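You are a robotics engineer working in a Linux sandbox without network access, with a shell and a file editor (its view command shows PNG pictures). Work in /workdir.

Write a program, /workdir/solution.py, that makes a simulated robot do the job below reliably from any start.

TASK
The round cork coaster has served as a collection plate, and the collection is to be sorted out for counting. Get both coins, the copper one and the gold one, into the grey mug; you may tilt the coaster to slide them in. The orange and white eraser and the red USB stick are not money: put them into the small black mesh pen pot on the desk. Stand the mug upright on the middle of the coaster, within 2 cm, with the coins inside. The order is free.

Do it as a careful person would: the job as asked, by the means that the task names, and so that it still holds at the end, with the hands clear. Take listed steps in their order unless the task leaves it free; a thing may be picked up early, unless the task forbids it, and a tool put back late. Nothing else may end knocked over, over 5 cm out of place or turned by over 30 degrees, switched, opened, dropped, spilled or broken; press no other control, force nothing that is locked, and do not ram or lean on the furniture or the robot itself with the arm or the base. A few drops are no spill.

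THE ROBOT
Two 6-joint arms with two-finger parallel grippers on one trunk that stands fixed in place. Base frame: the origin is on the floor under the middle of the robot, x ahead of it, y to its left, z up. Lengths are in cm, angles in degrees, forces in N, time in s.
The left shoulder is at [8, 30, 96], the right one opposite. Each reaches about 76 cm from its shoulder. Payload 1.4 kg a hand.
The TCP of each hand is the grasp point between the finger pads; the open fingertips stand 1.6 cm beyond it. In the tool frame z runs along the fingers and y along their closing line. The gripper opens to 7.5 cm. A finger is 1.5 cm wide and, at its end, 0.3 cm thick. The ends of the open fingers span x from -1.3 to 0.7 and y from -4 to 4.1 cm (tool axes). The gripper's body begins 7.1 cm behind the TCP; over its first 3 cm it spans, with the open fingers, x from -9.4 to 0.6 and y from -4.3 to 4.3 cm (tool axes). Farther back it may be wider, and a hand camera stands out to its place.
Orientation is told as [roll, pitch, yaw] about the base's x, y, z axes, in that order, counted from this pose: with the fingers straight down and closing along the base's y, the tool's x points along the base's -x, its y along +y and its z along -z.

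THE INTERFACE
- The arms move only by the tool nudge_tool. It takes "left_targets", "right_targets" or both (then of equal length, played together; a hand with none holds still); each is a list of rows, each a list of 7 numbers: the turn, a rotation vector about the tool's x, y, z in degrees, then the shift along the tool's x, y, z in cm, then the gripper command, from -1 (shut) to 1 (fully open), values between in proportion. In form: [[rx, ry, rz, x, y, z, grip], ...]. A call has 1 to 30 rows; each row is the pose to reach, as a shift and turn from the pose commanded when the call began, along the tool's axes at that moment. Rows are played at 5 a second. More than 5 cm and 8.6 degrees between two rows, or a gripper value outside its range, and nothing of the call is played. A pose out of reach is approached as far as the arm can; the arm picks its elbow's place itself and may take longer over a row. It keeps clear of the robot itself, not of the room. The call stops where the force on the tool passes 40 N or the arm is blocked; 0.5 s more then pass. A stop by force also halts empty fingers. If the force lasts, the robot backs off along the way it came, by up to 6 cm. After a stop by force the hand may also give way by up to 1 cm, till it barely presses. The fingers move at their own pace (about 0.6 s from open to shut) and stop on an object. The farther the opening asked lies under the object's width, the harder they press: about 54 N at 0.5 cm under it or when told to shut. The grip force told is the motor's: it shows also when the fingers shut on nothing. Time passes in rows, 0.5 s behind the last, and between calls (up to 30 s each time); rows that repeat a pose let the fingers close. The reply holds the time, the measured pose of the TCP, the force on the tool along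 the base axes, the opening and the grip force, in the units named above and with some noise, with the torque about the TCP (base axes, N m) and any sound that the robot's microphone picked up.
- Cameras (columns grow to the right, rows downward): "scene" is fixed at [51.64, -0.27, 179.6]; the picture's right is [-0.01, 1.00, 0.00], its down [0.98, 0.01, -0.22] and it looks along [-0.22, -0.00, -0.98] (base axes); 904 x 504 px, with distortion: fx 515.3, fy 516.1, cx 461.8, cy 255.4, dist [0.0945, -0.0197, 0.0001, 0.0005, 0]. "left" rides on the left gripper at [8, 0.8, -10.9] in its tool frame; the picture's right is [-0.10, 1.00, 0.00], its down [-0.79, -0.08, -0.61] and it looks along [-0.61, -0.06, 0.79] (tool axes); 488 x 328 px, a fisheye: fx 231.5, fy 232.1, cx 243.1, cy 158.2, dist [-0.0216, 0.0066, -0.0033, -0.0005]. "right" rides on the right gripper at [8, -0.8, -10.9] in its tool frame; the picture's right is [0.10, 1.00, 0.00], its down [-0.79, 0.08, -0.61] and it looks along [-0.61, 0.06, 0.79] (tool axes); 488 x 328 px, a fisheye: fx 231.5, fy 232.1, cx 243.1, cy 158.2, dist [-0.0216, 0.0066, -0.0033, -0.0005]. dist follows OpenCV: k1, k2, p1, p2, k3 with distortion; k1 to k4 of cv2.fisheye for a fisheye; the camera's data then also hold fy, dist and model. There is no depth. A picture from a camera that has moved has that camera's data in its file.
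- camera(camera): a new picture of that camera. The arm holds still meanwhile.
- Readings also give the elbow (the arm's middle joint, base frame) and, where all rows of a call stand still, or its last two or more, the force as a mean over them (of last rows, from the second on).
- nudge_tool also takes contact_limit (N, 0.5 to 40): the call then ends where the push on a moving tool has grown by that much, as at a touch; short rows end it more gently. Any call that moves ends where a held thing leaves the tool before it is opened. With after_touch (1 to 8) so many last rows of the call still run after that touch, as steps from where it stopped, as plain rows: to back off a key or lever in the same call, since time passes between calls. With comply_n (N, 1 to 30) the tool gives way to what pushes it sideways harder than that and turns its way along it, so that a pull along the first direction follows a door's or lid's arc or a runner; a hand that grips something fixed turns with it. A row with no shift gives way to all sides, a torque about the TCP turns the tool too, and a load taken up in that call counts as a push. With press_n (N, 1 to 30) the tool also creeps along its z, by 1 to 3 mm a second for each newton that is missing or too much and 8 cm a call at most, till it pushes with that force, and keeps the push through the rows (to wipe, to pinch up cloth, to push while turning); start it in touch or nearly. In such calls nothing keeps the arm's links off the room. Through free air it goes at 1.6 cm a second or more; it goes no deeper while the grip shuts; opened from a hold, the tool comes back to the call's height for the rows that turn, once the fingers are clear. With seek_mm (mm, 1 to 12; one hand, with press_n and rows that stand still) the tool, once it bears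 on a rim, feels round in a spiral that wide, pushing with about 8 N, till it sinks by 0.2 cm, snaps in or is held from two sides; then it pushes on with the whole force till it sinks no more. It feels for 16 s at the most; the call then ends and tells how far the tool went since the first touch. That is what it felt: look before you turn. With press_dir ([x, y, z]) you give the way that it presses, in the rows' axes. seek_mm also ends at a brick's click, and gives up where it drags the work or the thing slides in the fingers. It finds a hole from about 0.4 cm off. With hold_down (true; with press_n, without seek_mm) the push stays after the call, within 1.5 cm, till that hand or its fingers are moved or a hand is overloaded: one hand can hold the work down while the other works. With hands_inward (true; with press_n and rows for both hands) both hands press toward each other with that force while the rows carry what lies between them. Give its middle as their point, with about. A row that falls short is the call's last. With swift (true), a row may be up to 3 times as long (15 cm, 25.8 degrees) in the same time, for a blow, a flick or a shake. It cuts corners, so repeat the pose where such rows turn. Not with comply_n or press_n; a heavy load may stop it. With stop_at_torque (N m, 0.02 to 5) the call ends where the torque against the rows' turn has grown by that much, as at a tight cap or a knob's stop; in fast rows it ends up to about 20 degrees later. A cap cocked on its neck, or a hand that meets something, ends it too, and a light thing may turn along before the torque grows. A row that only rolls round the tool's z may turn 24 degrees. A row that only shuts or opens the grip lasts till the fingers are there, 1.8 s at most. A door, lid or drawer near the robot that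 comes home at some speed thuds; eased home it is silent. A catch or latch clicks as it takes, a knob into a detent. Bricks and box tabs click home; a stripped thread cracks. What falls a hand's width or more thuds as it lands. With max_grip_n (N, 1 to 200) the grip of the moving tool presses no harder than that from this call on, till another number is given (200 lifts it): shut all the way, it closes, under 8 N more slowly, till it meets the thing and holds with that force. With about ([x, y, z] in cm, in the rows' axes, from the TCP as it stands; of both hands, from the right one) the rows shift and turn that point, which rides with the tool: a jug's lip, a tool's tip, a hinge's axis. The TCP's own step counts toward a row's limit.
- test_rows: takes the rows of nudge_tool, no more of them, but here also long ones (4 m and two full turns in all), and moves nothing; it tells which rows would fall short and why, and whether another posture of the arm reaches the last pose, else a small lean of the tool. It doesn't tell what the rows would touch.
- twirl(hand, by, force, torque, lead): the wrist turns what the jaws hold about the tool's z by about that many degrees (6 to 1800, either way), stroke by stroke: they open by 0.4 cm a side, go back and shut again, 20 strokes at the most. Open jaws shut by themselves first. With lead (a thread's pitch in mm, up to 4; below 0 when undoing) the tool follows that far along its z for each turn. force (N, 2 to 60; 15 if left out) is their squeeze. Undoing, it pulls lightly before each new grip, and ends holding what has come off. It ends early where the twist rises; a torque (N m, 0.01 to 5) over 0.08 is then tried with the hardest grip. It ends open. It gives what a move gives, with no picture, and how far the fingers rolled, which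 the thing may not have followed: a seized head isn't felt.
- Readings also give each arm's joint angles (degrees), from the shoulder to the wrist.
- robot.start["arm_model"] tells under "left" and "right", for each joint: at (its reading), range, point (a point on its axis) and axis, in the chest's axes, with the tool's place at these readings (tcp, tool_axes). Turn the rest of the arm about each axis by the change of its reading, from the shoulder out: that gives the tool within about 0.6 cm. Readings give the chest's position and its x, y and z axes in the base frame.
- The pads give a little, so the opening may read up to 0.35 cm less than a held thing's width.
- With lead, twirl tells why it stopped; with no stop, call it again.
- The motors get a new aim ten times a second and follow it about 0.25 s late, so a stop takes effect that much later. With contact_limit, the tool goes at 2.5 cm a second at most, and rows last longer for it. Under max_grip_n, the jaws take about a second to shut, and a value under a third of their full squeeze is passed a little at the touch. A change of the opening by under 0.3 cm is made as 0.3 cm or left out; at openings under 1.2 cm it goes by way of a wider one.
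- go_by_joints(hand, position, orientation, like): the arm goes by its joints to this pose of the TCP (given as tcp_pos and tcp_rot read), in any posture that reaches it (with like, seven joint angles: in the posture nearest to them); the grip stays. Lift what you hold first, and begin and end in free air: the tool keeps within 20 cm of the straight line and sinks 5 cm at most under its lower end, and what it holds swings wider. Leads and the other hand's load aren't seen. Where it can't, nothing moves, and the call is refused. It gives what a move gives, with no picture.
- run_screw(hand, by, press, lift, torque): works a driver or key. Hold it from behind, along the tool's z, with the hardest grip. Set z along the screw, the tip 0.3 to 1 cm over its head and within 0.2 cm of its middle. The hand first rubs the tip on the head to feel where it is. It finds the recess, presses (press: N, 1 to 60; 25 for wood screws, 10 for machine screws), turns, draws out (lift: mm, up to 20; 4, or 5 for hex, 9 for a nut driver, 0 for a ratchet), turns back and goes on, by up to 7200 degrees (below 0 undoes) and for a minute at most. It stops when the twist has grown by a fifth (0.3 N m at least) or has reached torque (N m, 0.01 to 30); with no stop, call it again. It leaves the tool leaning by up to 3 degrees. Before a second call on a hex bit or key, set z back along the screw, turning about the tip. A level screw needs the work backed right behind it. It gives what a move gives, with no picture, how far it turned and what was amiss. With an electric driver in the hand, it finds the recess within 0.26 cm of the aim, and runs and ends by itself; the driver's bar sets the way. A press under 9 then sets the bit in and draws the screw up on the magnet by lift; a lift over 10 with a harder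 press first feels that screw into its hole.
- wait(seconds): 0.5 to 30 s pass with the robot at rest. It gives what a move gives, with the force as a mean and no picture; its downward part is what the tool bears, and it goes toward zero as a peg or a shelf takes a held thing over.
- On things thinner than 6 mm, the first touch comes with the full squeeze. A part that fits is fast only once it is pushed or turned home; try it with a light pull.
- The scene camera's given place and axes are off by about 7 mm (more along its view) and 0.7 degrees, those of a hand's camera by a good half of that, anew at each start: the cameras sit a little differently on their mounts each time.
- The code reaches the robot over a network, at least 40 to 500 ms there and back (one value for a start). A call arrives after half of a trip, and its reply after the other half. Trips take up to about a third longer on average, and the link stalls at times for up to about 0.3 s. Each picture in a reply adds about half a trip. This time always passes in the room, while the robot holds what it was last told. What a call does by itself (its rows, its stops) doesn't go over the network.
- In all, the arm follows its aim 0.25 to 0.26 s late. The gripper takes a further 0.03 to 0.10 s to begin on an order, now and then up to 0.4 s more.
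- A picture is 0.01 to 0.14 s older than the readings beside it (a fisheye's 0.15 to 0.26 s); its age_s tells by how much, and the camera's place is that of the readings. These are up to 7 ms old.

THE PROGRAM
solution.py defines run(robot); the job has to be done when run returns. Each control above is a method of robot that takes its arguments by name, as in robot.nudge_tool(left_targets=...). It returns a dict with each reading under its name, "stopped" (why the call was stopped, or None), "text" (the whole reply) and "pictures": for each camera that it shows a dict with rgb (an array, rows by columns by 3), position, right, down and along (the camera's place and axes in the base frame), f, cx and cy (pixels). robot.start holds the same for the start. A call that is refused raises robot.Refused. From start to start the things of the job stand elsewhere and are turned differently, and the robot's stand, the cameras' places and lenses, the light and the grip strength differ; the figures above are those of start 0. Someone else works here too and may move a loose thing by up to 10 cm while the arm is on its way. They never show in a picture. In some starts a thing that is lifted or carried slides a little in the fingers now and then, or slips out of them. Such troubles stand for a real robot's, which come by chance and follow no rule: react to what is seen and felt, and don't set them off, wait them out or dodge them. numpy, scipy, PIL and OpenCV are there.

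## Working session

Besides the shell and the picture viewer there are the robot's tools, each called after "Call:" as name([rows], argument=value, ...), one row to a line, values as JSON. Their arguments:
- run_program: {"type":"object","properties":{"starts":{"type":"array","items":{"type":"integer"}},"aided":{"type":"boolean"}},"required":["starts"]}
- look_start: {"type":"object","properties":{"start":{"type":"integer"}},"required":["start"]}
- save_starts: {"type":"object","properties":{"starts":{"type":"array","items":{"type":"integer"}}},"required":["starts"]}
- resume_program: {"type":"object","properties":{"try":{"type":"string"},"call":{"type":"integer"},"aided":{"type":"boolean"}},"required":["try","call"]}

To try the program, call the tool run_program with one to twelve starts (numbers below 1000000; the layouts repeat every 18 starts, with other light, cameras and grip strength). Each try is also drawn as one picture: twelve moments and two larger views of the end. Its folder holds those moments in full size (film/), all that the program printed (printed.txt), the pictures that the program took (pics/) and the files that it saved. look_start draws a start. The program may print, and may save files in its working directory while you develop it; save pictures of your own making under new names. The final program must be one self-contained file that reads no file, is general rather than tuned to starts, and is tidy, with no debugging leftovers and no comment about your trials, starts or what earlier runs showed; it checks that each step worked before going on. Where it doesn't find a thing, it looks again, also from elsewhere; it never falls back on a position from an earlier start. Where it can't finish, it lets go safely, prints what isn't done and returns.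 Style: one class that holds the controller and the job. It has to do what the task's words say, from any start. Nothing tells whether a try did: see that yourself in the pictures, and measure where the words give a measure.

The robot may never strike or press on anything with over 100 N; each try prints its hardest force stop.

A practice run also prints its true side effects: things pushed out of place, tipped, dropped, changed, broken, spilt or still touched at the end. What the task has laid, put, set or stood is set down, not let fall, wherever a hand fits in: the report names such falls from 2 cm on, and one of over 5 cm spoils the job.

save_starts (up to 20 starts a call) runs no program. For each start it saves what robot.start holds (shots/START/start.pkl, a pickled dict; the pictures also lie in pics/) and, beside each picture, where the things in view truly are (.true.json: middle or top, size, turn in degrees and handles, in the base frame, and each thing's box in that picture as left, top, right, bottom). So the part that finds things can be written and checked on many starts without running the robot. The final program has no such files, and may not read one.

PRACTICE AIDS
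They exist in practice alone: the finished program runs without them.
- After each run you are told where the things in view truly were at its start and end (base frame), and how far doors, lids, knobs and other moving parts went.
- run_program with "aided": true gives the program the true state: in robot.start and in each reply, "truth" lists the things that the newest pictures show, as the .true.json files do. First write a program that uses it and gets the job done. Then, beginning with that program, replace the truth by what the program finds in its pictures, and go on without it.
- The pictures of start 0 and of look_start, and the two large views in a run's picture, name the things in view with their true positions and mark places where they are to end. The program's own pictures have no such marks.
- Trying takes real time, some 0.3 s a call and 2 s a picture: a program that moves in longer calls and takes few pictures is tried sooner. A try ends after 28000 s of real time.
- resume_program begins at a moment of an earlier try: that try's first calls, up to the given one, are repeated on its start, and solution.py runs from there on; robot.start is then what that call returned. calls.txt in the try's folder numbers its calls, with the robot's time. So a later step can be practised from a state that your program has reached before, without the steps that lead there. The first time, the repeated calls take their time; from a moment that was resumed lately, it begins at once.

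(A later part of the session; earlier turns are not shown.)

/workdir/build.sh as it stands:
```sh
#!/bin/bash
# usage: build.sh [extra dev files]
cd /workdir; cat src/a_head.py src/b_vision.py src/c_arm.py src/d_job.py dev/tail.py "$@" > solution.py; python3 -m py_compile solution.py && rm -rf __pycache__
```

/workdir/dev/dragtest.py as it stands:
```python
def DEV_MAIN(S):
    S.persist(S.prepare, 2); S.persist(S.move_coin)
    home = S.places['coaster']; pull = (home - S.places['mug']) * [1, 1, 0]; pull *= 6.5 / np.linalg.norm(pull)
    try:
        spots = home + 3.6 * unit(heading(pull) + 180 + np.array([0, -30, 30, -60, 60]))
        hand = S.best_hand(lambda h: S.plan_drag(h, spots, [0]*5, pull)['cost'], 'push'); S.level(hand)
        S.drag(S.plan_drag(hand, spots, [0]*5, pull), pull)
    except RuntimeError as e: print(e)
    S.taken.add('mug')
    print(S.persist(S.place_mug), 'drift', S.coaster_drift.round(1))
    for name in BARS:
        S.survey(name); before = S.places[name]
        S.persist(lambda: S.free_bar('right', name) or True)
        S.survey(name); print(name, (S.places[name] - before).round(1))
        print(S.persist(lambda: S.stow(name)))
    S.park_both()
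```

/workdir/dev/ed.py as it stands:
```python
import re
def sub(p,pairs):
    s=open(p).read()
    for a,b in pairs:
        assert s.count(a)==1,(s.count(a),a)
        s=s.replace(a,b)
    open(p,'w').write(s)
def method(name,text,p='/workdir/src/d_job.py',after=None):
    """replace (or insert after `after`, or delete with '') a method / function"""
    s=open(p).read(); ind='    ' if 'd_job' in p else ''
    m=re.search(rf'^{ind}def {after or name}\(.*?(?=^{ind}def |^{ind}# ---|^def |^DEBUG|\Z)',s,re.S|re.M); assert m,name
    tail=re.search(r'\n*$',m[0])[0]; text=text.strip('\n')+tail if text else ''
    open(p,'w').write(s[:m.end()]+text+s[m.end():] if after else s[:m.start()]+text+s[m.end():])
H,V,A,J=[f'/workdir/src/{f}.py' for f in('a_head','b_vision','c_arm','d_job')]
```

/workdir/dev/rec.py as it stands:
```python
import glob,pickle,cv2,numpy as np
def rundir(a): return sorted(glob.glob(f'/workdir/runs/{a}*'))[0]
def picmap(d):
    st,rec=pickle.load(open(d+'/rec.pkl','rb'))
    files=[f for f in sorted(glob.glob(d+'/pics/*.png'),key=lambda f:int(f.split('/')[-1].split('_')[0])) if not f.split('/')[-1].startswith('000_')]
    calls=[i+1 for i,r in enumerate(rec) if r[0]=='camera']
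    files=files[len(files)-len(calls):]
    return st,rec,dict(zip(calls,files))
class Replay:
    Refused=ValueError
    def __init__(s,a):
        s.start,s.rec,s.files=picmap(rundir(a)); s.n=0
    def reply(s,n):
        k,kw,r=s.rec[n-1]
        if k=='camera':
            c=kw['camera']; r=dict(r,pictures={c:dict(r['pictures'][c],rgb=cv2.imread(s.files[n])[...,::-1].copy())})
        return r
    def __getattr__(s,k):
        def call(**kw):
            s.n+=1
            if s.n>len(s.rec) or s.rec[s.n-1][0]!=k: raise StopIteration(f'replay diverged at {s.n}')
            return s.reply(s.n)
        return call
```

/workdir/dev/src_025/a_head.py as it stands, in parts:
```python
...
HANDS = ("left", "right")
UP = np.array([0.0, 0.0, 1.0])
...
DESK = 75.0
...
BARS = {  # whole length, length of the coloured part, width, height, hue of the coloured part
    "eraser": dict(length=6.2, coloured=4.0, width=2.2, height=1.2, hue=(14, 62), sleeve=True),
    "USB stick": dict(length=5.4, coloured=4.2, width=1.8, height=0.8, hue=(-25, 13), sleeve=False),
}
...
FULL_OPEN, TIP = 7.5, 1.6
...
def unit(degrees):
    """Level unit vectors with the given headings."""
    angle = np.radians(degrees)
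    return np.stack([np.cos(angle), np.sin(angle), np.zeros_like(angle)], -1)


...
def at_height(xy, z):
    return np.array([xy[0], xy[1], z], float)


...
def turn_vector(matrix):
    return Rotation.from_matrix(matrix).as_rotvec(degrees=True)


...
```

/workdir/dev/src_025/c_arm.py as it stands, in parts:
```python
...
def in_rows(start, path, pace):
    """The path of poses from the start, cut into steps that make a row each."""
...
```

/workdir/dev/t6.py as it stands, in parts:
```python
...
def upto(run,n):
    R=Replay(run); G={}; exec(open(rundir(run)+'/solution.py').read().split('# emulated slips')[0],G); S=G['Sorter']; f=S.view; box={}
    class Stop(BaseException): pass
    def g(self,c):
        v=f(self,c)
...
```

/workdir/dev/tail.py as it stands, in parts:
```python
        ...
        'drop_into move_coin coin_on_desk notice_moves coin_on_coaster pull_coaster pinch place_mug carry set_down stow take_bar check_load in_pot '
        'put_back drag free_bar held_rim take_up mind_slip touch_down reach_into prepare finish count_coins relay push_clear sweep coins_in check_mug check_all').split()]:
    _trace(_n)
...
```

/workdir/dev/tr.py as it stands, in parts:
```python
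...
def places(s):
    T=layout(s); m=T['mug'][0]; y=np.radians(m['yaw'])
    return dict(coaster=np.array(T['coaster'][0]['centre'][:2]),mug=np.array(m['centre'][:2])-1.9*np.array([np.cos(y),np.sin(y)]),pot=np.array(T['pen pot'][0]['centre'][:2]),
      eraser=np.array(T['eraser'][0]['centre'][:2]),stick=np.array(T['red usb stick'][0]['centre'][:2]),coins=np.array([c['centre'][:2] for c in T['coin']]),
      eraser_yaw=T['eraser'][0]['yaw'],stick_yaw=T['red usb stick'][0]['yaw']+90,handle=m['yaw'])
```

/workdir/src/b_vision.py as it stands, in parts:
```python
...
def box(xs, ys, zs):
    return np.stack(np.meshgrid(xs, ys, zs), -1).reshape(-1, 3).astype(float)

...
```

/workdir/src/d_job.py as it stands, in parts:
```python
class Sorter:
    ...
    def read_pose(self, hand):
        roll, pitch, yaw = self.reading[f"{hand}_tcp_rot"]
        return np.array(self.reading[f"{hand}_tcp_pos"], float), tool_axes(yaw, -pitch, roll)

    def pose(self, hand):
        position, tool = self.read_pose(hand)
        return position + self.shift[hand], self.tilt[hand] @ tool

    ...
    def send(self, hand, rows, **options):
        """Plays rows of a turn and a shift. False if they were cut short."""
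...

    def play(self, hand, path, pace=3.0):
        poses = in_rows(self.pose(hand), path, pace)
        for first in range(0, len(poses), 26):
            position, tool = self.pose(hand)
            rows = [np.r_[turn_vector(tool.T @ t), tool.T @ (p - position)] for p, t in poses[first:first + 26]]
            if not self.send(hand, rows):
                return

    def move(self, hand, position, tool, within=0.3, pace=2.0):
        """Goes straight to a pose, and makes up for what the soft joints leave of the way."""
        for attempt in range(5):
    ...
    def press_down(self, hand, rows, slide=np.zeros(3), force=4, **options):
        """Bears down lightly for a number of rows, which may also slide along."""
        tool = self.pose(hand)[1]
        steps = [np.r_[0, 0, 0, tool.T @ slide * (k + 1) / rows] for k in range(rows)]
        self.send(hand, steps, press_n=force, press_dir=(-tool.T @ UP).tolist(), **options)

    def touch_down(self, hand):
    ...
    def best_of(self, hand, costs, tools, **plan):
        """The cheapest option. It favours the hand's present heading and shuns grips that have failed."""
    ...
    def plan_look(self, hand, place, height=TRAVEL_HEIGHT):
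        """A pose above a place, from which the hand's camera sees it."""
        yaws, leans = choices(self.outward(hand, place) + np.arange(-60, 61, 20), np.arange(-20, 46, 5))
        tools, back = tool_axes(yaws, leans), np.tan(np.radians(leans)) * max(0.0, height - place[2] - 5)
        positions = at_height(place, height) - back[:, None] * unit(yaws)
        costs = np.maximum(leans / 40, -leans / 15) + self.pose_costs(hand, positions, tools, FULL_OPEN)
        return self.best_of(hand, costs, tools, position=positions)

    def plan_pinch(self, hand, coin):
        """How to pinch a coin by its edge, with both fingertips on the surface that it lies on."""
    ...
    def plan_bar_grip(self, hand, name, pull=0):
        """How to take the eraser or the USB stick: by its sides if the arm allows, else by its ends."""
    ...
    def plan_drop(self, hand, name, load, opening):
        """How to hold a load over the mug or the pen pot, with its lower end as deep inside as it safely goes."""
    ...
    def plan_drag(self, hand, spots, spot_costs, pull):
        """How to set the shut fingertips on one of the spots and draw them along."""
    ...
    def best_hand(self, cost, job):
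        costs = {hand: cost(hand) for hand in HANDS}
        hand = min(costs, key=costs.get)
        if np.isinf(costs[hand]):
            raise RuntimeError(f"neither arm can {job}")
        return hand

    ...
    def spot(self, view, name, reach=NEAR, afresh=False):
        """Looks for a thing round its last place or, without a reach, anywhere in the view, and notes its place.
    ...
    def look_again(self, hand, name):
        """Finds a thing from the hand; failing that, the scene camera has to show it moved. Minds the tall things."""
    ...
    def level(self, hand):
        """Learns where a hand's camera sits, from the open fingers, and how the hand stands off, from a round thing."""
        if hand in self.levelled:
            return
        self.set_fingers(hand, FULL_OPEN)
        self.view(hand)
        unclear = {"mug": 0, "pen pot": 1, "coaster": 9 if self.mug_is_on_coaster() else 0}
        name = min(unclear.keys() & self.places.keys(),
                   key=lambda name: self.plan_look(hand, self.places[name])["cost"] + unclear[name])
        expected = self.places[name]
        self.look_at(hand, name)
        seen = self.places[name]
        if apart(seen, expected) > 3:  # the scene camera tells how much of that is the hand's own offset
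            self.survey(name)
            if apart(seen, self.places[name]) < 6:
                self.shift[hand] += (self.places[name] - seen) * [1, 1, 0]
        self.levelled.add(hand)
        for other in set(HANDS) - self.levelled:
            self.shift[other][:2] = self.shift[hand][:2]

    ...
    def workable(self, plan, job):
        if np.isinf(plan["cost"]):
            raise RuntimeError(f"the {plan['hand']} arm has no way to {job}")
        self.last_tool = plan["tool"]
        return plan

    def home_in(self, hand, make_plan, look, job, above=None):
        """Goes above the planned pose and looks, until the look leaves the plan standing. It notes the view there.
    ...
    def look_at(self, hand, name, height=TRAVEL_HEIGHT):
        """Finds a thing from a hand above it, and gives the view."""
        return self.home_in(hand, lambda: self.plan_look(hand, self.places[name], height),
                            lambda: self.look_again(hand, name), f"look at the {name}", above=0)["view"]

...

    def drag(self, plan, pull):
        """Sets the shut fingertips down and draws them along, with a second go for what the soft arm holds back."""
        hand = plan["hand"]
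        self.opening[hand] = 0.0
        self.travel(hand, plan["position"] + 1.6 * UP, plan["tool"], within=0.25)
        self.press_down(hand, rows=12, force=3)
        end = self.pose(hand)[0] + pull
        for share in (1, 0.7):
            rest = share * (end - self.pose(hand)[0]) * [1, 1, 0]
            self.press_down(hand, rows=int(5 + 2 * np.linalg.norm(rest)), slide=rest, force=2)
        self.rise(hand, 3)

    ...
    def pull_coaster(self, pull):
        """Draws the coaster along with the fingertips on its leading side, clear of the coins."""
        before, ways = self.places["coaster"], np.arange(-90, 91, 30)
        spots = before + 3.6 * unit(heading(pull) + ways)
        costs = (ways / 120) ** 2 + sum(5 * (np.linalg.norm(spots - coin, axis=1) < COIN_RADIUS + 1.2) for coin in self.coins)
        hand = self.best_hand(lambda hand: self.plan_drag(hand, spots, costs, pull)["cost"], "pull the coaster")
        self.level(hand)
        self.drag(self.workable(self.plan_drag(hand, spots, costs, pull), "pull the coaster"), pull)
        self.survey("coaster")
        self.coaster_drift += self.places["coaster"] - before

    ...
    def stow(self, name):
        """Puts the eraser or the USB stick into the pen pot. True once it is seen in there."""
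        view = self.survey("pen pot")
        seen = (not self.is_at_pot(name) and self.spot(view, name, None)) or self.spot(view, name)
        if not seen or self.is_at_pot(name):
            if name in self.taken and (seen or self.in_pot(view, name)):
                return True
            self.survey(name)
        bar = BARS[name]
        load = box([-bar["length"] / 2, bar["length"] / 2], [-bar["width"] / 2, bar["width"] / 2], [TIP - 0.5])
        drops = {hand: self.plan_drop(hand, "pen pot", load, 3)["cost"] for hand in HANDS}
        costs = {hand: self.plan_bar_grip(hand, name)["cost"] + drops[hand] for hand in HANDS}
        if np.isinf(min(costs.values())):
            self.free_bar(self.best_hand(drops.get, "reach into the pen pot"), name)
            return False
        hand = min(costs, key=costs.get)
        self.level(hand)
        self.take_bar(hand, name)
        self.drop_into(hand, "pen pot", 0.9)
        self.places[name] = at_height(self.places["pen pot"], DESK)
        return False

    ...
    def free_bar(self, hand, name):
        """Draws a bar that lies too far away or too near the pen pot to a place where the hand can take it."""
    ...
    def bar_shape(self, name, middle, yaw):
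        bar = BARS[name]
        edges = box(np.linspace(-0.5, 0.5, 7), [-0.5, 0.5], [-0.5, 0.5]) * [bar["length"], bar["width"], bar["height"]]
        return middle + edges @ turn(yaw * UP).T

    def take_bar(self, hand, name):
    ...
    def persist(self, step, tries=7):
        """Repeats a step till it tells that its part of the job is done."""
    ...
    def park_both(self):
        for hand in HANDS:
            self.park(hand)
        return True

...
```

View /workdir/dev/v.png

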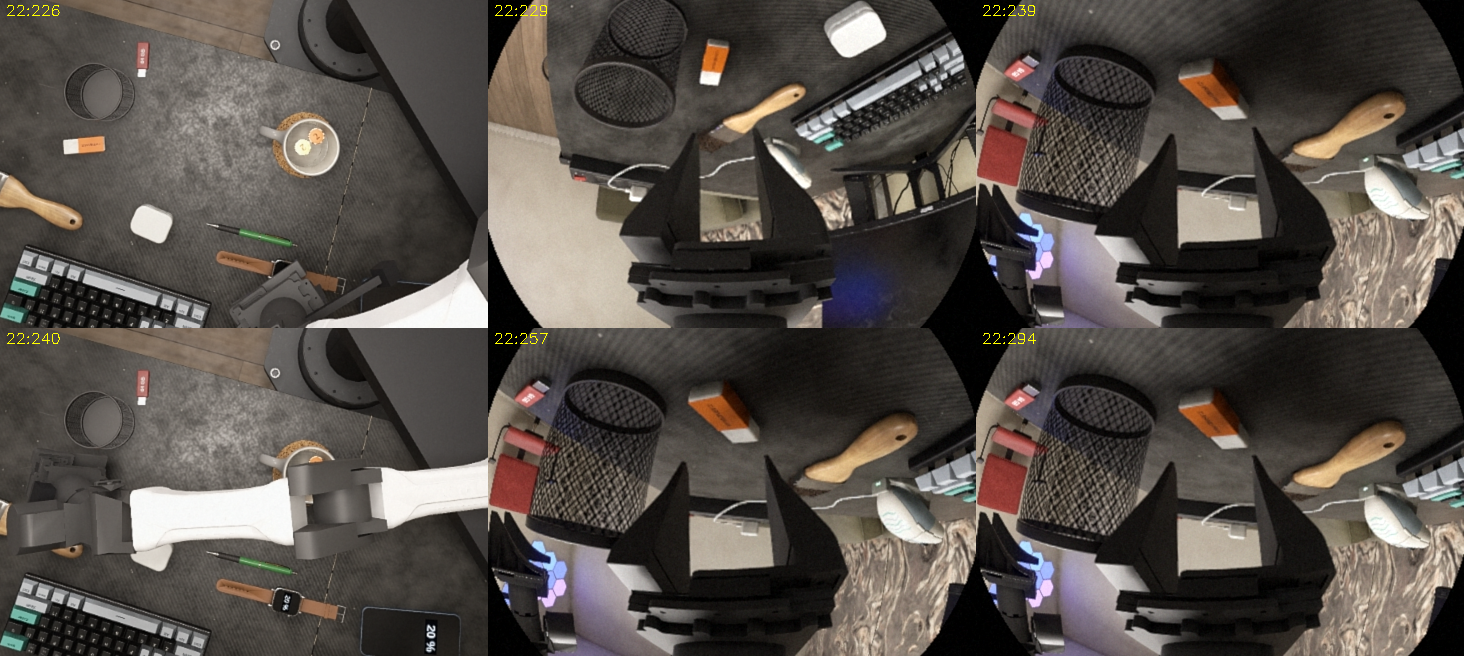

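```bash
cd /workdir; cat > dev/barcost.py <<'EOF'
import glob,re
rows=[]
for f in sorted(glob.glob('/workdir/runs/0[12]*/log.txt')):
    if f<'/workdir/runs/016': continue
    cur=None
    for l in open(f):
        if 'take_bar' in l: cur=dict(run=f.split('/')[-2],cost=None,res=None)
        m=re.search(r'workable \{.*cost=([\d.]+) tool=(\S+)\} take the (\w+)',l)
        if m and cur and cur['cost'] is None: cur.update(cost=float(m[1]),tool=m[2],name=m[3],w=re.search(r'width=([\d.]+)',l)[1])
        if cur and '!!!' in l: cur['res']=l.split('Error')[-1].strip()[:60]; rows.append(cur); cur=None
        if cur and 'drop_into' in l: cur['res']='ok'; rows.append(cur); cur=None
rows=[r for r in rows if r['cost'] is not None]
print(len(rows),[sum(1 for r in rows if a<=r['cost']<a+1) for a in range(7)])
for r in sorted(rows,key=lambda r:r['cost']):
    if (r['cost']>2.6 or r['res']!='ok') and '028_start22' not in r['run']: print(*r.values())
EOF
python3 dev/barcost.py
cat > /tmp/t.py <<'EOF'
import sys,time; sys.path.insert(0,'/workdir/dev')
from t6 import *
N,s,v=upto('028_start22',226); globals().update({k:N[k] for k in('unit','at_height','BARS','DESK','HANDS','box','TIP')})
name='eraser'; s.spot(v,name,None); print(s.places)
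def make_plan(hand,way):
    place = s.places[name]
    extent = ((s.bar_shape(name, place, s.yaws[name]) - place) @ way).max()
    behind, top = at_height(place - (extent + 1.2) * way, DESK), at_height(place, DESK + BARS[name]["height"])
    return s.plan_drag(hand, np.array([behind, top]), [0, 2], 5.5 * way)
t=time.time()
for hand in HANDS:
    print(hand,'now',s.plan_bar_grip(hand,name)['cost'],s.plan_drop(hand,'pen pot',box([-3.1,3.1],[-1.1,1.1],[TIP-.5]),3)['cost'])
    for a in range(0,360,45):
        p=make_plan(hand,unit(a)); print(a,round(p['cost'],2),p['position'].round(1),round(s.plan_bar_grip(hand,name,5*unit(a))['cost'],2))
print(time.time()-t)
EOF
python3 /tmp/t.py
```

```text
169 [104, 36, 15, 0, 4, 4, 4]
017_start17 2.33 [226   277]     !!! the fingertips came down on something 1. y-46/l32/r12 eraser 2.20
017_start17 2.71 [287   351]     !!! the fingertips don't come to stand besid y46/l32/r0 eraser 6.20
020_start68 2.9 ok y-43/l24/r12 eraser 2.20
017_start17 2.94 ok y-46/l32/r12 eraser 2.20
017_start17 2.99 [408   505]     !!! the fingers missed the USB stick: they s y-13/l40/r0 USB 5.40Traceback (most recent call last):
  File "/tmp/t.py", line 3, in <module>
    N,s,v=upto('028_start22',226); globals().update({k:N[k] for k in('unit','at_height','BARS','DESK','HANDS','box','TIP')})
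          ~~~~^^^^^^^^^^^^^^^^^^^
  File "/workdir/dev/t6.py", line 16, in upto
    s=N['Sorter'](R); s.__dict__.update(box['S'].__dict__)
                                        ~~~^^^^^
KeyError: 'S'
```

```bash
cd /workdir; python3 - <<'EOF'
import sys; sys.path.insert(0,'/workdir/dev')
from ed import *
sub('/workdir/dev/t6.py',[("    class Stop(BaseException): pass\n","    if '_BLIND' in G: G['_BLIND']+=eval(open(rundir(run)+'/printed.txt').read().split('BLIND ')[1].split('\\n')[0])\n    class Stop(BaseException): pass\n")])
EOF
python3 /tmp/t.py
```

```text
{'coaster': array([30.74526109, 15.70585506, 75.6       ]), 'pen pot': array([53.6, -5.6, 84.8]), 'mug': array([30.70844996, 15.82952754, 84.95      ]), 'coin': array([29.9 , 14.89, 75.7 ]), 'eraser': array([60.52545153, -0.55093675, 75.6       ])}
left now 4.359792097720059 1.2817052097837804
0 5.86 [55.5  0.2 76.3] 3.86
45 6.66 [60.1  0.  77.6] 1.88
90 5.65 [60.2 -3.1 76.3] 1.24
135 5.76 [60.   0.  77.6] 1.48
180 inf [64.4 -1.3 76.3] 8.63
225 5.37 [62.4  2.7 76.3] inf
270 4.91 [60.1  3.8 76.3] inf
315 4.2 [57.   3.5 76.3] inf
right now inf 0.835702551425209
0 inf [56.4 -1.5 76.3] inf
45 inf [58.5 -3.8 76.3] inf
90 inf [60.8 -5.  76.3] 3.33
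135 inf [64.  -4.7 76.3] inf
180 inf [65.3 -1.5 76.3] inf
225 inf [63.2  0.9 76.3] inf
270 inf [60.9  2.1 76.3] inf
315 inf [57.8  1.7 76.3] inf
6.294949769973755
```

```bash
cd /workdir; cat > dev/barlean.py <<'EOF'
import glob,re,collections
R=collections.defaultdict(list)
for f in sorted(glob.glob('/workdir/runs/0[12]*/log.txt')):
    if f<'/workdir/runs/019': continue
    lean=None
    for l in open(f):
        m=re.search(r'workable \{.*tool=y\S+/l(\S+)/r\S+\} take the (\w+)',l)
        if m: lean=int(m[1])
        if 'straddle' in l or '!!!' in l or 'stow' in l: lean=None
        m=re.search(r'spot <(left|right)> (eraser|USB stick) => (\w+).*\[\(([\d.]+),',l)
        if m and lean is not None: R[lean].append(m[4]+('' if m[3]=='True' else '!'))
for k in sorted(R): print(k,len(R[k]),sorted(R[k])[-12:])
EOF
python3 dev/barlean.py
```

```text
4 14 ['0.38', '0.42', '0.45', '0.45', '0.47', '0.48', '0.48', '0.52', '0.53', '0.54', '0.6', '0.64']
8 4 ['0.42', '0.47', '0.47', '0.57']
12 59 ['0.59', '0.6', '0.6', '0.65', '0.66', '0.67', '0.68', '0.68', '0.71', '0.79', '0.81', '0.95']
16 5 ['0.49', '0.56', '0.58', '0.6', '0.74']
20 14 ['0.45', '0.48', '0.48', '0.48', '0.5', '0.5', '0.52', '0.53', '0.53', '0.55', '0.56', '0.77']
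24 10 ['0.47', '0.5', '0.64', '0.65', '0.66', '0.79', '0.87', '0.88', '0.93', '1.59!']
28 10 ['0.47', '0.58', '0.6', '0.65', '0.66', '0.66', '0.68', '0.86', '0.96', '1.09']
32 7 ['0.52', '0.64', '0.66', '0.69', '0.7', '0.77', '0.89']
36 6 ['0.37', '0.52', '0.52', '0.66', '0.81', '1.18']
40 19 ['1.46', '1.47', '1.48', '1.51!', '1.51!', '1.52!', '1.56!', '1.56!', '1.59!', '1.59!', '1.61!', '1.61!']
```

```bash
cd /workdir; cat > /tmp/e3.py <<'EOF'
import sys; sys.path.insert(0,'/workdir/dev')
from ed import *
method('free_bar','')
method('plan_bar_drag','''
    def plan_bar_drag(self, hand, name):
        """How to draw a bar away from the pen pot or toward the arm. Its cost includes that of the grip there."""
        place, plans = self.places[name], []
        shape, top = self.bar_shape(name, place, self.yaws[name]) - place, DESK + BARS[name]["height"]
        for way in unit(np.arange(0, 360, 45)):
            behind = at_height(place - ((shape @ way).max() + 1.2) * way, DESK)
            plan = self.plan_drag(hand, np.array([behind, at_height(place, top)]), [0, 2], 5.5 * way)
            if np.isfinite(plan["cost"]):
                plan["cost"] = plan["cost"] / 2 + self.plan_bar_grip(hand, name, 5 * way)["cost"]
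            plans.append(plan)
        return min(plans, key=lambda plan: plan["cost"])
''',after='plan_drag')
sub(J,[('''        return self.best_of(hand, costs, tools, position=positions)

    def plan_bar_drag''','''        return dict(self.best_of(hand, costs, tools, position=positions), pull=pull)

    def plan_bar_drag'''),
('''    def drag(self, plan, pull):''','''    def drag(self, plan):'''),
('''end = self.pose(hand)[0] + pull''','''end = self.pose(hand)[0] + plan["pull"]'''),
('''"pull the coaster"), pull)''','''"pull the coaster"))'''),
('''        costs = {hand: self.plan_bar_grip(hand, name)["cost"] + drops[hand] for hand in HANDS}
        if np.isinf(min(costs.values())):
            self.free_bar(self.best_hand(drops.get, "reach into the pen pot"), name)
            return False
        hand = min(costs, key=costs.get)
        self.level(hand)
        self.take_bar(hand, name)
''','''        grips = {hand: self.plan_bar_grip(hand, name)["cost"] for hand in HANDS}
        awkward = all(grips[hand] + drops[hand] > 4 for hand in HANDS)
        drags = {hand: self.plan_bar_drag(hand, name)["cost"] if awkward else np.inf for hand in HANDS}
        hand = self.best_hand(lambda hand: min(grips[hand], drags[hand]) + drops[hand], f"stow the {name}")
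        self.level(hand)
        self.look_at(hand, name)
        if drags[hand] < grips[hand]:
            self.taken.add(name)
            self.drag(self.workable(self.plan_bar_drag(hand, name), f"free the {name}"))
            return False
        self.take_bar(hand, name)
'''),
('''        self.look_at(hand, name)
        plan = self.home_in(hand, lambda: self.plan_bar_grip(hand, name), lambda: self.look_again(hand, name),
                            f"take the {name}", above=3)
''','''        above = max(3, self.plan_bar_grip(hand, name)["lean"] / 4 - 4)
        plan = self.home_in(hand, lambda: self.plan_bar_grip(hand, name), lambda: self.look_again(hand, name),
                            f"take the {name}", above)
'''),
])
EOF
python3 /tmp/e3.py; cat dev/dragtest.py; grep -n "resume\|DEV_MAIN" -r dev/*.py | head; grep -n '^ *22[3-6] ' runs/028_start22/calls.txt | cut -c1-200
```

```text
def DEV_MAIN(S):
    S.persist(S.prepare, 2); S.persist(S.move_coin)
    home = S.places['coaster']; pull = (home - S.places['mug']) * [1, 1, 0]; pull *= 6.5 / np.linalg.norm(pull)
    try:
        spots = home + 3.6 * unit(heading(pull) + 180 + np.array([0, -30, 30, -60, 60]))
        hand = S.best_hand(lambda h: S.plan_drag(h, spots, [0]*5, pull)['cost'], 'push'); S.level(hand)
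        S.drag(S.plan_drag(hand, spots, [0]*5, pull), pull)
    except RuntimeError as e: print(e)
    S.taken.add('mug')
    print(S.persist(S.place_mug), 'drift', S.coaster_drift.round(1))
    for name in BARS:
        S.survey(name); before = S.places[name]
        S.persist(lambda: S.free_bar('right', name) or True)
        S.survey(name); print(name, (S.places[name] - before).round(1))
        print(S.persist(lambda: S.stow(name)))
    S.park_both()
dev/dragtest.py:2:def DEV_MAIN(S):
dev/tail.py:76:        (globals().get('DEV_MAIN') or Sorter.run)(S)
223:223 245.0 s nudge_tool
224:224 245.7 s nudge_tool
225:225 246.7 s nudge_tool
226:226 246.7 s camera
```

```bash
cd /workdir; cat > dev/barsonly.py <<'EOF'

def DEV_MAIN(S):
    S.persist(S.prepare, 2)
    for name in BARS: print(name, S.persist(lambda: S.stow(name)))
    S.park_both()
EOF
sed -i "s/'put_back drag free_bar/'put_back drag plan_bar_dragX/" dev/tail.py; ./build.sh dev/barsonly.py
```

```text
(no output)
```

Call:
resume_program(try="028_start22", call=225)

```text
start 22: the program ran to its end; ended at 419 s after 128 calls; force stops 0; side effects: none; picture: runs/029_start22/film.png
truly, at the start (base frame, cm): coin middle [29.8, 14.5, 75.7], turned 7.0 degrees; mug middle [44.8, 3.6, 79.7], turned -45.0 degrees; coin middle [33.7, 15.0, 75.7], turned 7.0 degrees; eraser middle [60.2, -0.8, 75.6], turned -25.0 degrees; pen pot middle [56.5, -11.7, 79.9], turned -111.0 degrees; red usb stick middle [45.9, -8.5, 75.4], turned 143.0 degrees; coaster top [31.7, 15.3, 75.6], turned 7.0 degrees; smart watch middle [43.1, 31.1, 75.5], turned 47.0 degrees; buckle watch strap middle [39.2, 34.8, 75.2], turned to 0.9 degrees (shut -20.0, open 75.0); pen middle [44.8, 23.5, 75.5], turned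 -43.0 degrees; long watch strap middle [47.9, 26.7, 75.2], turned to 0.8 degrees (shut -20.0, open 75.0); control key middle [57.0, 29.1, 77.6], slid to -0.0 (shut 0.0, open 0.4); coaster middle [31.7, 15.3, 75.3], turned 7.0 degrees; blue phone middle [29.5, 44.3, 75.4], turned 56.0 degrees; system key middle [58.6, 27.3, 77.6], slid to -0.0 (shut 0.0, open 0.4); shift key middle [59.1, 29.7, 77.6], slid to -0.0 (shut 0.0, open 0.4)
truly, at the end (base frame, cm): coin middle [28.9, 15.6, 76.4], turned -167.0 degrees; mug middle [32.1, 14.7, 80.3], turned -48.0 degrees; coin middle [31.5, 16.1, 76.4], turned 5.0 degrees; eraser middle [53.2, -6.1, 76.0], turned 72.0 degrees; pen pot middle [53.3, -5.9, 79.9], turned -111.0 degrees; red usb stick middle [52.7, -4.9, 77.0], turned -17.0 degrees; coaster top [31.0, 16.0, 75.6], turned 7.0 degrees; smart watch middle [43.1, 31.1, 75.5], turned 47.0 degrees; buckle watch strap middle [39.2, 34.8, 75.2], turned to 0.9 degrees (shut -20.0, open 75.0); pen middle [44.8, 23.5, 75.5], turned -43.0 degrees; long watch strap middle [47.9, 26.7, 75.2], turned to 0.8 degrees (shut -20.0, open 75.0); control key middle [57.0, 29.1, 77.6], slid to -0.0 (shut 0.0, open 0.4); coaster middle [31.0, 16.0, 75.3], turned 7.0 degrees; blue phone middle [29.5, 44.3, 75.4], turned 56.0 degrees; system key middle [58.6, 27.3, 77.6], slid to -0.0 (shut 0.0, open 0.4); shift key middle [59.1, 29.7, 77.6], slid to -0.0 (shut 0.0, open 0.4)
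truly, parts that move: buckle watch strap turns from -20 (shut) to 75 (open) degrees: 0.9 at the start, 0.9 to 0.9 on the way, 0.9 at the end; long watch strap turns from -20 (shut) to 75 (open) degrees: 0.8 at the start, 0.8 to 0.8 on the way, 0.8 at the end; control key slides from 0 (shut) to 4 (open) mm: -0 at the start, -0 to -0 on the way, -0 at the end; system key slides from 0 (shut) to 4 (open) mm: -0 at the start, -0 to -0 on the way, -0 at the end; shift key slides from 0 (shut) to 4 (open) mm: -0 at the start, -0 to -0 on the way, -0 at the end; earbud case lid turns from 0 (shut) to 105 (open) degrees: -0 at the start, -0 to -0 on the way, -0 at the end; alt key slides from 0 (shut) to 4 (open) mm: -0 at the start, -0 to -0 on the way, -0 at the end; space bar slides from 0 (shut) to 4 (open) mm: -0 at the start, -0 to -0 on the way, -0 at the end
Setback: a move was refused: row 1 steps farther than a row can; nothing moved.
eraser True
USB stick True
calls 127, clock 419, cpu 16
```

```bash
cd /workdir; ./lg 029_start22 0 75 -m | grep -v 'home_in\|survey\|level \|notice' | cut -c1-170 | sed -n '/stow/,$p' | head -70
```

```text
9 stow eraser
9 travel right [40.3,-31.1,86.8] y-0/l-1/r-5 within=1.00
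10 . r 26r  -> [41.9,-24.5,87.0] [-1.3,-2.9,6.1] w=7.49 F=[1.1,-0.5,0.0]
10 !!! RuntimeError('a move was refused: row 1 steps farther than a row can; nothing moved')
10 stow eraser
10 travel right [40.3,-31.1,86.8] y-0/l-1/r-5 within=1.00
11 . r 3r  -> [41.4,-24.9,90.9] [-1.4,-2.2,5.9] w=7.49 F=[0.1,1.5,-1.7]
12 . r 2r  -> [39.9,-30.0,91.0] [-0.2,-0.5,-0.2] w=7.49 F=[6.0,-0.1,0.9]
13 . r 2r  -> [39.7,-29.8,88.8] [0.2,-0.8,0.0] w=7.49 F=[0.9,0.5,2.6]
14 <scene> eraser None: [60.5,-0.5,75.6] 334.00 [(0.39,[60.5,-0.5])]
14 best_hand f stow the eraser => left
15 . l 2r  -> [40.0,30.4,88.5] [0.0,-0.3,0.1] w=7.45 F=[0.1,-1.0,0.5]
17 workable {[30.8,16.0,90.0] left cost=0.10 y11/l-0/r0} look at the mug =>
17 travel left [30.8,16.0,90.0] y11/l-0/r0 within=0.90
18 . l 9r  -> [30.0,17.3,89.6] [0.1,1.0,10.4] w=7.45 F=[5.8,-1.2,1.3]
20 <left> mug: [30.8,16.0,85.1] 310.00 sh[0.3,0.3,-0.4] [(mug,1.04),(share,0.88,[-0.3,2.1,-0.4])]
21 workable {[30.8,16.0,90.0] left cost=0.07 y11/l-0/r0} look at the mug =>
21 levelled [0.3,0.3,-0.4] [-0.3,2.1,0.0] [('[-0.1,0.4,-0.0]','0.63'),('[-0.1,0.4,0.0]','0.58')]
21 workable {[52.8,-2.0,90.0] left cost=1.54 y11/l40/r0} look at the eraser =>
21 travel left [52.8,-2.0,90.0] y11/l40/r0 within=0.90
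22 . l 14r  -> [52.3,-2.2,91.9] [-0.6,-42.2,11.3] w=7.45 F=[-10.8,10.7,-3.8]
23 . l 1r  -> [52.8,-2.6,90.8] [-1.1,-42.6,11.6] w=7.45 F=[-7.7,7.3,-1.4]
25 <left> eraser: [60.5,-0.5,75.6] 151.00 sh[0.8,-0.0,-0.4] [(1.07,[59.9,-0.3])]
26 workable {[54.1,-1.8,90.0] left cost=1.50 y11/l35/r0} look at the eraser =>
26 workable {[60.2,-3.3,76.3] left cost=4.13 y68/l-30/r-24} free the eraser =>
26 drag {[60.2,-3.3,76.3] left cost=4.13 y68/l-30/r-24}
26 travel left [60.2,-3.3,77.9] y68/l-30/r-24 within=0.25
27 . l 26r  -> [58.8,-3.8,90.3] [-28.0,22.2,63.0] w=0.0 F=[-1.1,-0.6,1.0]
28 . l 2r  -> [59.3,-3.2,90.0] [-25.6,28.8,67.0] w=0.0 F=[-7.1,2.7,-0.8]
28 lower left [60.2,-3.3,77.9] y68/l-30/r-24 within=2.00
29 . l 2r  -> [59.2,-3.2,87.1] [-24.5,29.2,67.8] w=0.0 F=[12.2,-4.2,-0.5]
30 . l 2r  -> [59.7,-3.4,86.0] [-26.5,29.2,66.8] w=0.0 F=[8.9,-3.1,0.2]
31 . l 2r  -> [59.3,-3.2,83.7] [-26.0,29.2,67.1] w=0.0 F=[7.8,-3.4,-0.7]
32 . l 2r  -> [59.6,-3.4,83.6] [-27.0,28.8,66.1] w=0.0 F=[-6.2,2.7,1.3]
33 . l 2r  -> [59.6,-3.4,82.5] [-27.0,28.9,66.3] w=0.0 F=[1.1,0.1,2.5]
34 . l 2r  -> [59.4,-3.3,80.4] [-25.7,28.8,67.0] w=0.0 F=[0.4,-0.5,1.6]
35 . l 2r  -> [59.5,-3.2,78.7] [-26.1,28.8,66.8] w=0.0 F=[-2.5,0.3,2.9]
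36 . l 12r {'press_n': 3} -> [59.7,-3.6,77.9] [-27.8,30.1,65.3] w=0.0 F=[-7.4,2.5,5.1]
37 . l 16r {'press_n': 2} -> [60.1,-0.8,77.7] [-33.8,31.6,59.5] w=0.0 F=[6.7,-7.3,4.5]
38 . l 8r {'press_n': 2} -> [60.0,1.3,77.6] [-34.4,31.1,59.2] w=0.0 F=[3.1,-5.7,6.2]
39 . l 3r  -> [59.8,2.9,77.7] [-29.8,30.8,63.5] w=0.0 F=[3.2,-1.9,0.1]
40 . l 3r  -> [59.3,2.7,77.9] [-29.1,30.7,63.5] w=0.0 F=[1.5,0.1,-2.2]
41 . l 3r  -> [59.8,1.6,79.9] [-32.6,30.1,60.7] w=0.0 F=[-0.4,-0.4,0.1]
41 stow eraser
41 travel left [40.6,30.5,88.2] y-0/l-1/r-0 within=1.00
42 . l 6r  -> [59.6,1.6,90.4] [-33.3,29.9,60.2] w=0.0 F=[5.0,-1.2,-2.6]
43 . l 22r  -> [40.3,29.7,90.2] [-1.0,-1.5,-0.1] w=0.0 F=[-0.6,-0.2,0.1]
44 . l 1r  -> [40.1,30.3,89.4] [0.3,-1.5,-0.1] w=0.0 F=[0.8,0.1,0.9]
45 <scene> eraser None: [61.6,4.8,75.6] 333.00 [(0.4,[61.6,4.8])]
45 best_hand f stow the eraser => left
45 workable {[56.2,5.2,90.0] left cost=1.25 y-4/l30/r0} look at the eraser =>
45 travel left [56.2,5.2,90.0] y-4/l30/r0 within=0.90
46 . l 19r  -> [55.3,5.6,90.5] [0.6,-31.3,-5.1] w=0.0 F=[-8.0,5.1,-2.3]
48 <left> eraser: [61.6,4.8,75.6] 333.00 sh[-0.6,1.1,-0.4] [(0.66,[62.8,3.8])]
49 workable {[56.2,5.2,90.0] left cost=1.24 y-4/l30/r0} look at the eraser =>
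49 take_bar left eraser
49 workable {[61.1,5.1,76.6] width=2.20 left cost=1.42 y-27/l32/r0} take the eraser =>
49 travel left [61.1,5.1,80.6] y-27/l32/r0 within=0.40
50 . l 7r  -> [61.7,3.6,90.9] [2.2,-37.6,-27.8] w=4.98 F=[-11.3,5.2,-0.8]
50 lower left [61.1,5.1,80.6] y-27/l32/r0 within=2.00
51 . l 2r  -> [61.5,4.0,88.0] [1.3,-35.2,-27.9] w=4.98 F=[1.3,-0.6,0.6]
52 . l 2r  -> [62.3,3.8,88.2] [1.4,-36.2,-27.9] w=4.98 F=[-12.4,4.4,0.3]
53 . l 2r  -> [61.2,4.2,84.8] [1.1,-31.5,-27.8] w=4.98 F=[6.2,-3.1,-2.5]
54 . l 2r  -> [61.4,4.2,82.0] [1.4,-31.9,-27.7] w=4.98 F=[13.4,-6.5,-0.3]
55 . l 1r  -> [62.0,4.0,81.8] [1.5,-34.3,-27.7] w=4.98 F=[13.0,-6.7,-1.5]
56 . l 1r  -> [61.9,3.9,81.7] [1.9,-34.4,-27.9] w=4.98 F=[-5.1,2.2,-0.6]
57 . l 1r  -> [62.0,3.9,81.7] [1.5,-34.6,-27.7] w=4.98 F=[-4.5,1.7,0.8]
58 . l 1r  -> [61.8,3.8,81.3] [1.6,-34.1,-27.9] w=4.98 F=[-4.2,2.1,0.8]
60 <left> eraser: [61.6,4.8,75.6] 328.00 sh[-0.5,1.6,-0.4] [(0.24,[61.5,4.3])]
61 workable {[61.1,5.1,76.6] width=2.20 left cost=1.19 y-32/l32/r0} take the eraser =>
```

```bash
cd /workdir; ./lg 029_start22 0 11 -m | cut -c1-190; grep -l refused runs/*/printed.txt; python3 - <<'EOF'
import pickle,numpy as np
st,rec=pickle.load(open('/workdir/runs/029_start22/rec.pkl','rb'))
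k,kw,r=rec[9]; print(np.round(kw['right_targets'],1)[[0,1,2,3,5,10,15,20,25]]); print(r['text'][:700])
EOF
```

```text
0 prepare
0 survey mug coaster pen pot
1 <scene> mug 12 True: [30.8,16.0,84.5] 310.00 [(mug,0.78)]
1 <scene> coaster 12 True: [31.0,16.0,75.6]  [(coaster,0.88)]
1 <scene> pen pot 12 True: [53.6,-5.6,84.8]  [(pen pot,0.63)]
1 best_hand f reach the pen pot => right
1 level right
2 . r 2r  -> [39.5,-30.1,87.9] [-0.1,0.2,0.0] w=7.49 F=[-0.1,-0.6,0.7]
4 home_in right f f look at the mug above=0
4 workable {[30.6,15.8,90.0] right cost=1.16 y42/l25/r-0} look at the mug =>
4 travel right [30.6,15.8,90.0] y42/l25/r-0 within=0.90
5 . r 26r  -> [34.7,11.4,90.4] [-0.6,-22.5,37.7] w=7.49 F=[-0.5,-3.2,0.0]
6 . r 3r  -> [30.6,15.7,89.9] [-0.1,-24.8,41.6] w=7.49 F=[1.6,1.4,-0.5]
8 <right> mug: [30.8,16.0,84.5] 310.00 sh[0.7,-1.0,-1.2] [(mug,0.67),(share,0.79,[-4.8,0.7,-1.2])]
9 notice_moves {'pen pot'} => ()  [(pen pot,0.64)]
9 workable {[30.7,15.9,90.0] right cost=0.78 y42/l20/r-0} look at the mug =>
9 levelled [0.7,-1.0,-1.2] [-4.8,0.7,0.0] [('[0.1,-0.4,0.1]','0.72'),('[0.2,-0.5,0.2]','0.46')]
9 stow eraser
9 survey pen pot
9 travel right [40.3,-31.1,86.8] y-0/l-1/r-5 within=1.00
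10 . r 26r  -> [41.9,-24.5,87.0] [-1.3,-2.9,6.1] w=7.49 F=[1.1,-0.5,0.0]
10 !!! RuntimeError('a move was refused: row 1 steps farther than a row can; nothing moved')
10 stow eraser
10 survey pen pot
10 travel right [40.3,-31.1,86.8] y-0/l-1/r-5 within=1.00
11 . r 3r  -> [41.4,-24.9,90.9] [-1.4,-2.2,5.9] w=7.49 F=[0.1,1.5,-1.7]
runs/029_start22/printed.txt
[[  0.    0.    0.   -0.5  -0.1  -1.2   1. ]
 [  0.8   0.8   1.1  -0.5  -2.   -1.1   1. ]
 [  1.6   1.7   2.3  -0.4  -3.9  -0.9   1. ]
 [  2.4   2.5   3.5  -0.3  -5.8  -0.9   1. ]
 [  3.8   4.3   5.9   0.2  -9.6  -0.8   1. ]
 [  6.8   8.6  12.1   2.5 -18.4  -1.    1. ]
 [  8.7  13.   18.8   6.2 -26.   -2.    1. ]
 [  9.7  17.1  25.9  11.  -32.3  -3.5   1. ]
 [  9.6  21.5  34.8  17.8 -37.8  -5.9   1. ]]
clock: 263.9
left_tcp_pos: [39.96, 30.38, 88.53]
left_tcp_rot: [0.1, -0.3, 0.1]
left_wrist_force: [-2.7, 0.4, 0.5]
left_ft_torque: [0.03, 0.0, 0.02]
left_opening: 3.57
left_gripper_force: 0.0
left_joint angles: [-0.5, 27.0, 0.0, 92.7, 60.0, 90.1, -0.4]
left_elbow: [20.0, 30.1, 119.5]
right_tcp_pos: [41.93, -24.52, 86.99]
right_tcp_rot: [-1.3, -2.9, 6.1]
right_wrist_force: [1.1, -0.5, 0.0]
right_ft_torque: [0.03, -0.08, 0.06]
right_opening: 7.49
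right_gripper_force: 0.1
right_joint angles: [9.0, 30.7, 0.0, 90.4, 56.1, 91.5, 2.9]
right_elbow: [21.32, -27.6, 118.7]
right joints allow a turn about the tool's z of: [120.0, -120.0]
chest position: [0.0, 0.01, 95.99]
chest axes: [[1.0, 0.0, 0.0], [
```

```bash
cd /workdir; cat > /tmp/e4.py <<'EOF'
import sys; sys.path.insert(0,'/workdir/dev')
from ed import *
method('play','''
    def play(self, hand, path, pace=3.0):
        """Plays a path of poses, in as many calls as it takes."""
        for _ in range(4):
            (position, tool), axes = self.pose(hand), self.read_pose(hand)[1]
            poses = in_rows((position, tool), path, pace)
            rows, path = [np.r_[turn_vector(tool.T @ t), axes.T @ (p - position)] for p, t in poses[:26]], poses[26:]
            if not (rows and self.send(hand, rows) and path):
                return
''')
sub(J,[('''        tool = self.pose(hand)[1]
        steps = [np.r_[0, 0, 0, tool.T @ slide * (k + 1) / rows] for k in range(rows)]
        self.send(hand, steps, press_n=force, press_dir=(-tool.T @ UP).tolist(), **options)
''','''        axes = self.read_pose(hand)[1]
        steps = [np.r_[0, 0, 0, axes.T @ slide * (k + 1) / rows] for k in range(rows)]
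        self.send(hand, steps, press_n=force, press_dir=(-axes.T @ UP).tolist(), **options)
''')])
EOF
python3 /tmp/e4.py; ./build.sh
cat > dev/slope.py <<'EOF'
# height error at the end of long level plays, against the commanded rows
import glob,pickle,sys,numpy as np
from scipy.spatial.transform import Rotation as R
for pre in sys.argv[1:]:
    E=[]
    for d in sorted(glob.glob(f'/workdir/runs/{pre}*')):
        st,rec=pickle.load(open(d+'/rec.pkl','rb')); last=st
        for k,kw,r in rec:
            if k=='nudge_tool':
                h='left' if 'left_targets' in kw else 'right'; rows=np.array(kw[h+'_targets'])
                if np.linalg.norm(rows[-1,3:6])>15 and 'press_n' not in kw:
                    T=R.from_euler('xyz',last[h+'_tcp_rot'],degrees=True).as_matrix()@np.diag([-1.,1,-1])
                    want=np.array(last[h+'_tcp_pos'])+T@rows[-1,3:6]
                    E.append((want[2],r[h+'_tcp_pos'][2]-want[2],r[h+'_tcp_pos'][2]))
            if k!='camera': last=r
    E=np.array(E); print(pre,len(E),'planned z',np.percentile(E[:,0],[0,2,10,50,90,100]).round(1),'miss',np.percentile(E[:,1],[0,2,10,50,90,100]).round(1),'end z',np.percentile(E[:,2],[0,2,10,50,90,100]).round(1))
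EOF
python3 dev/slope.py 024 025 026 027 028
```

```text
024 209 planned z [88.5 88.9 89.4 90.4 92.  94. ] miss [-2.5 -0.9 -0.5  0.1  0.7  1.6] end z [88.1 88.7 89.4 90.5 92.4 94.8]
025 113 planned z [88.  89.1 89.5 90.5 92.7 94.7] miss [-0.9 -0.6 -0.5  0.   0.8  1.7] end z [87.8 88.8 89.5 90.6 92.5 96. ]
026 102 planned z [88.  88.3 89.4 90.1 91.2 92.1] miss [-0.6 -0.5 -0.4  0.2  0.7  1.4] end z [87.9 88.2 89.4 90.3 91.6 92.7]
027 149 planned z [87.6 88.5 89.3 90.2 92.  94.2] miss [-1.9 -0.9 -0.6 -0.   0.7  1.7] end z [87.7 88.1 89.1 90.2 92.3 95.5]
028 164 planned z [87.6 88.  89.4 90.2 92.  93.5] miss [-0.8 -0.7 -0.6 -0.   0.6  1.4] end z [86.8 87.5 89.  90.3 91.9 93.5]
```

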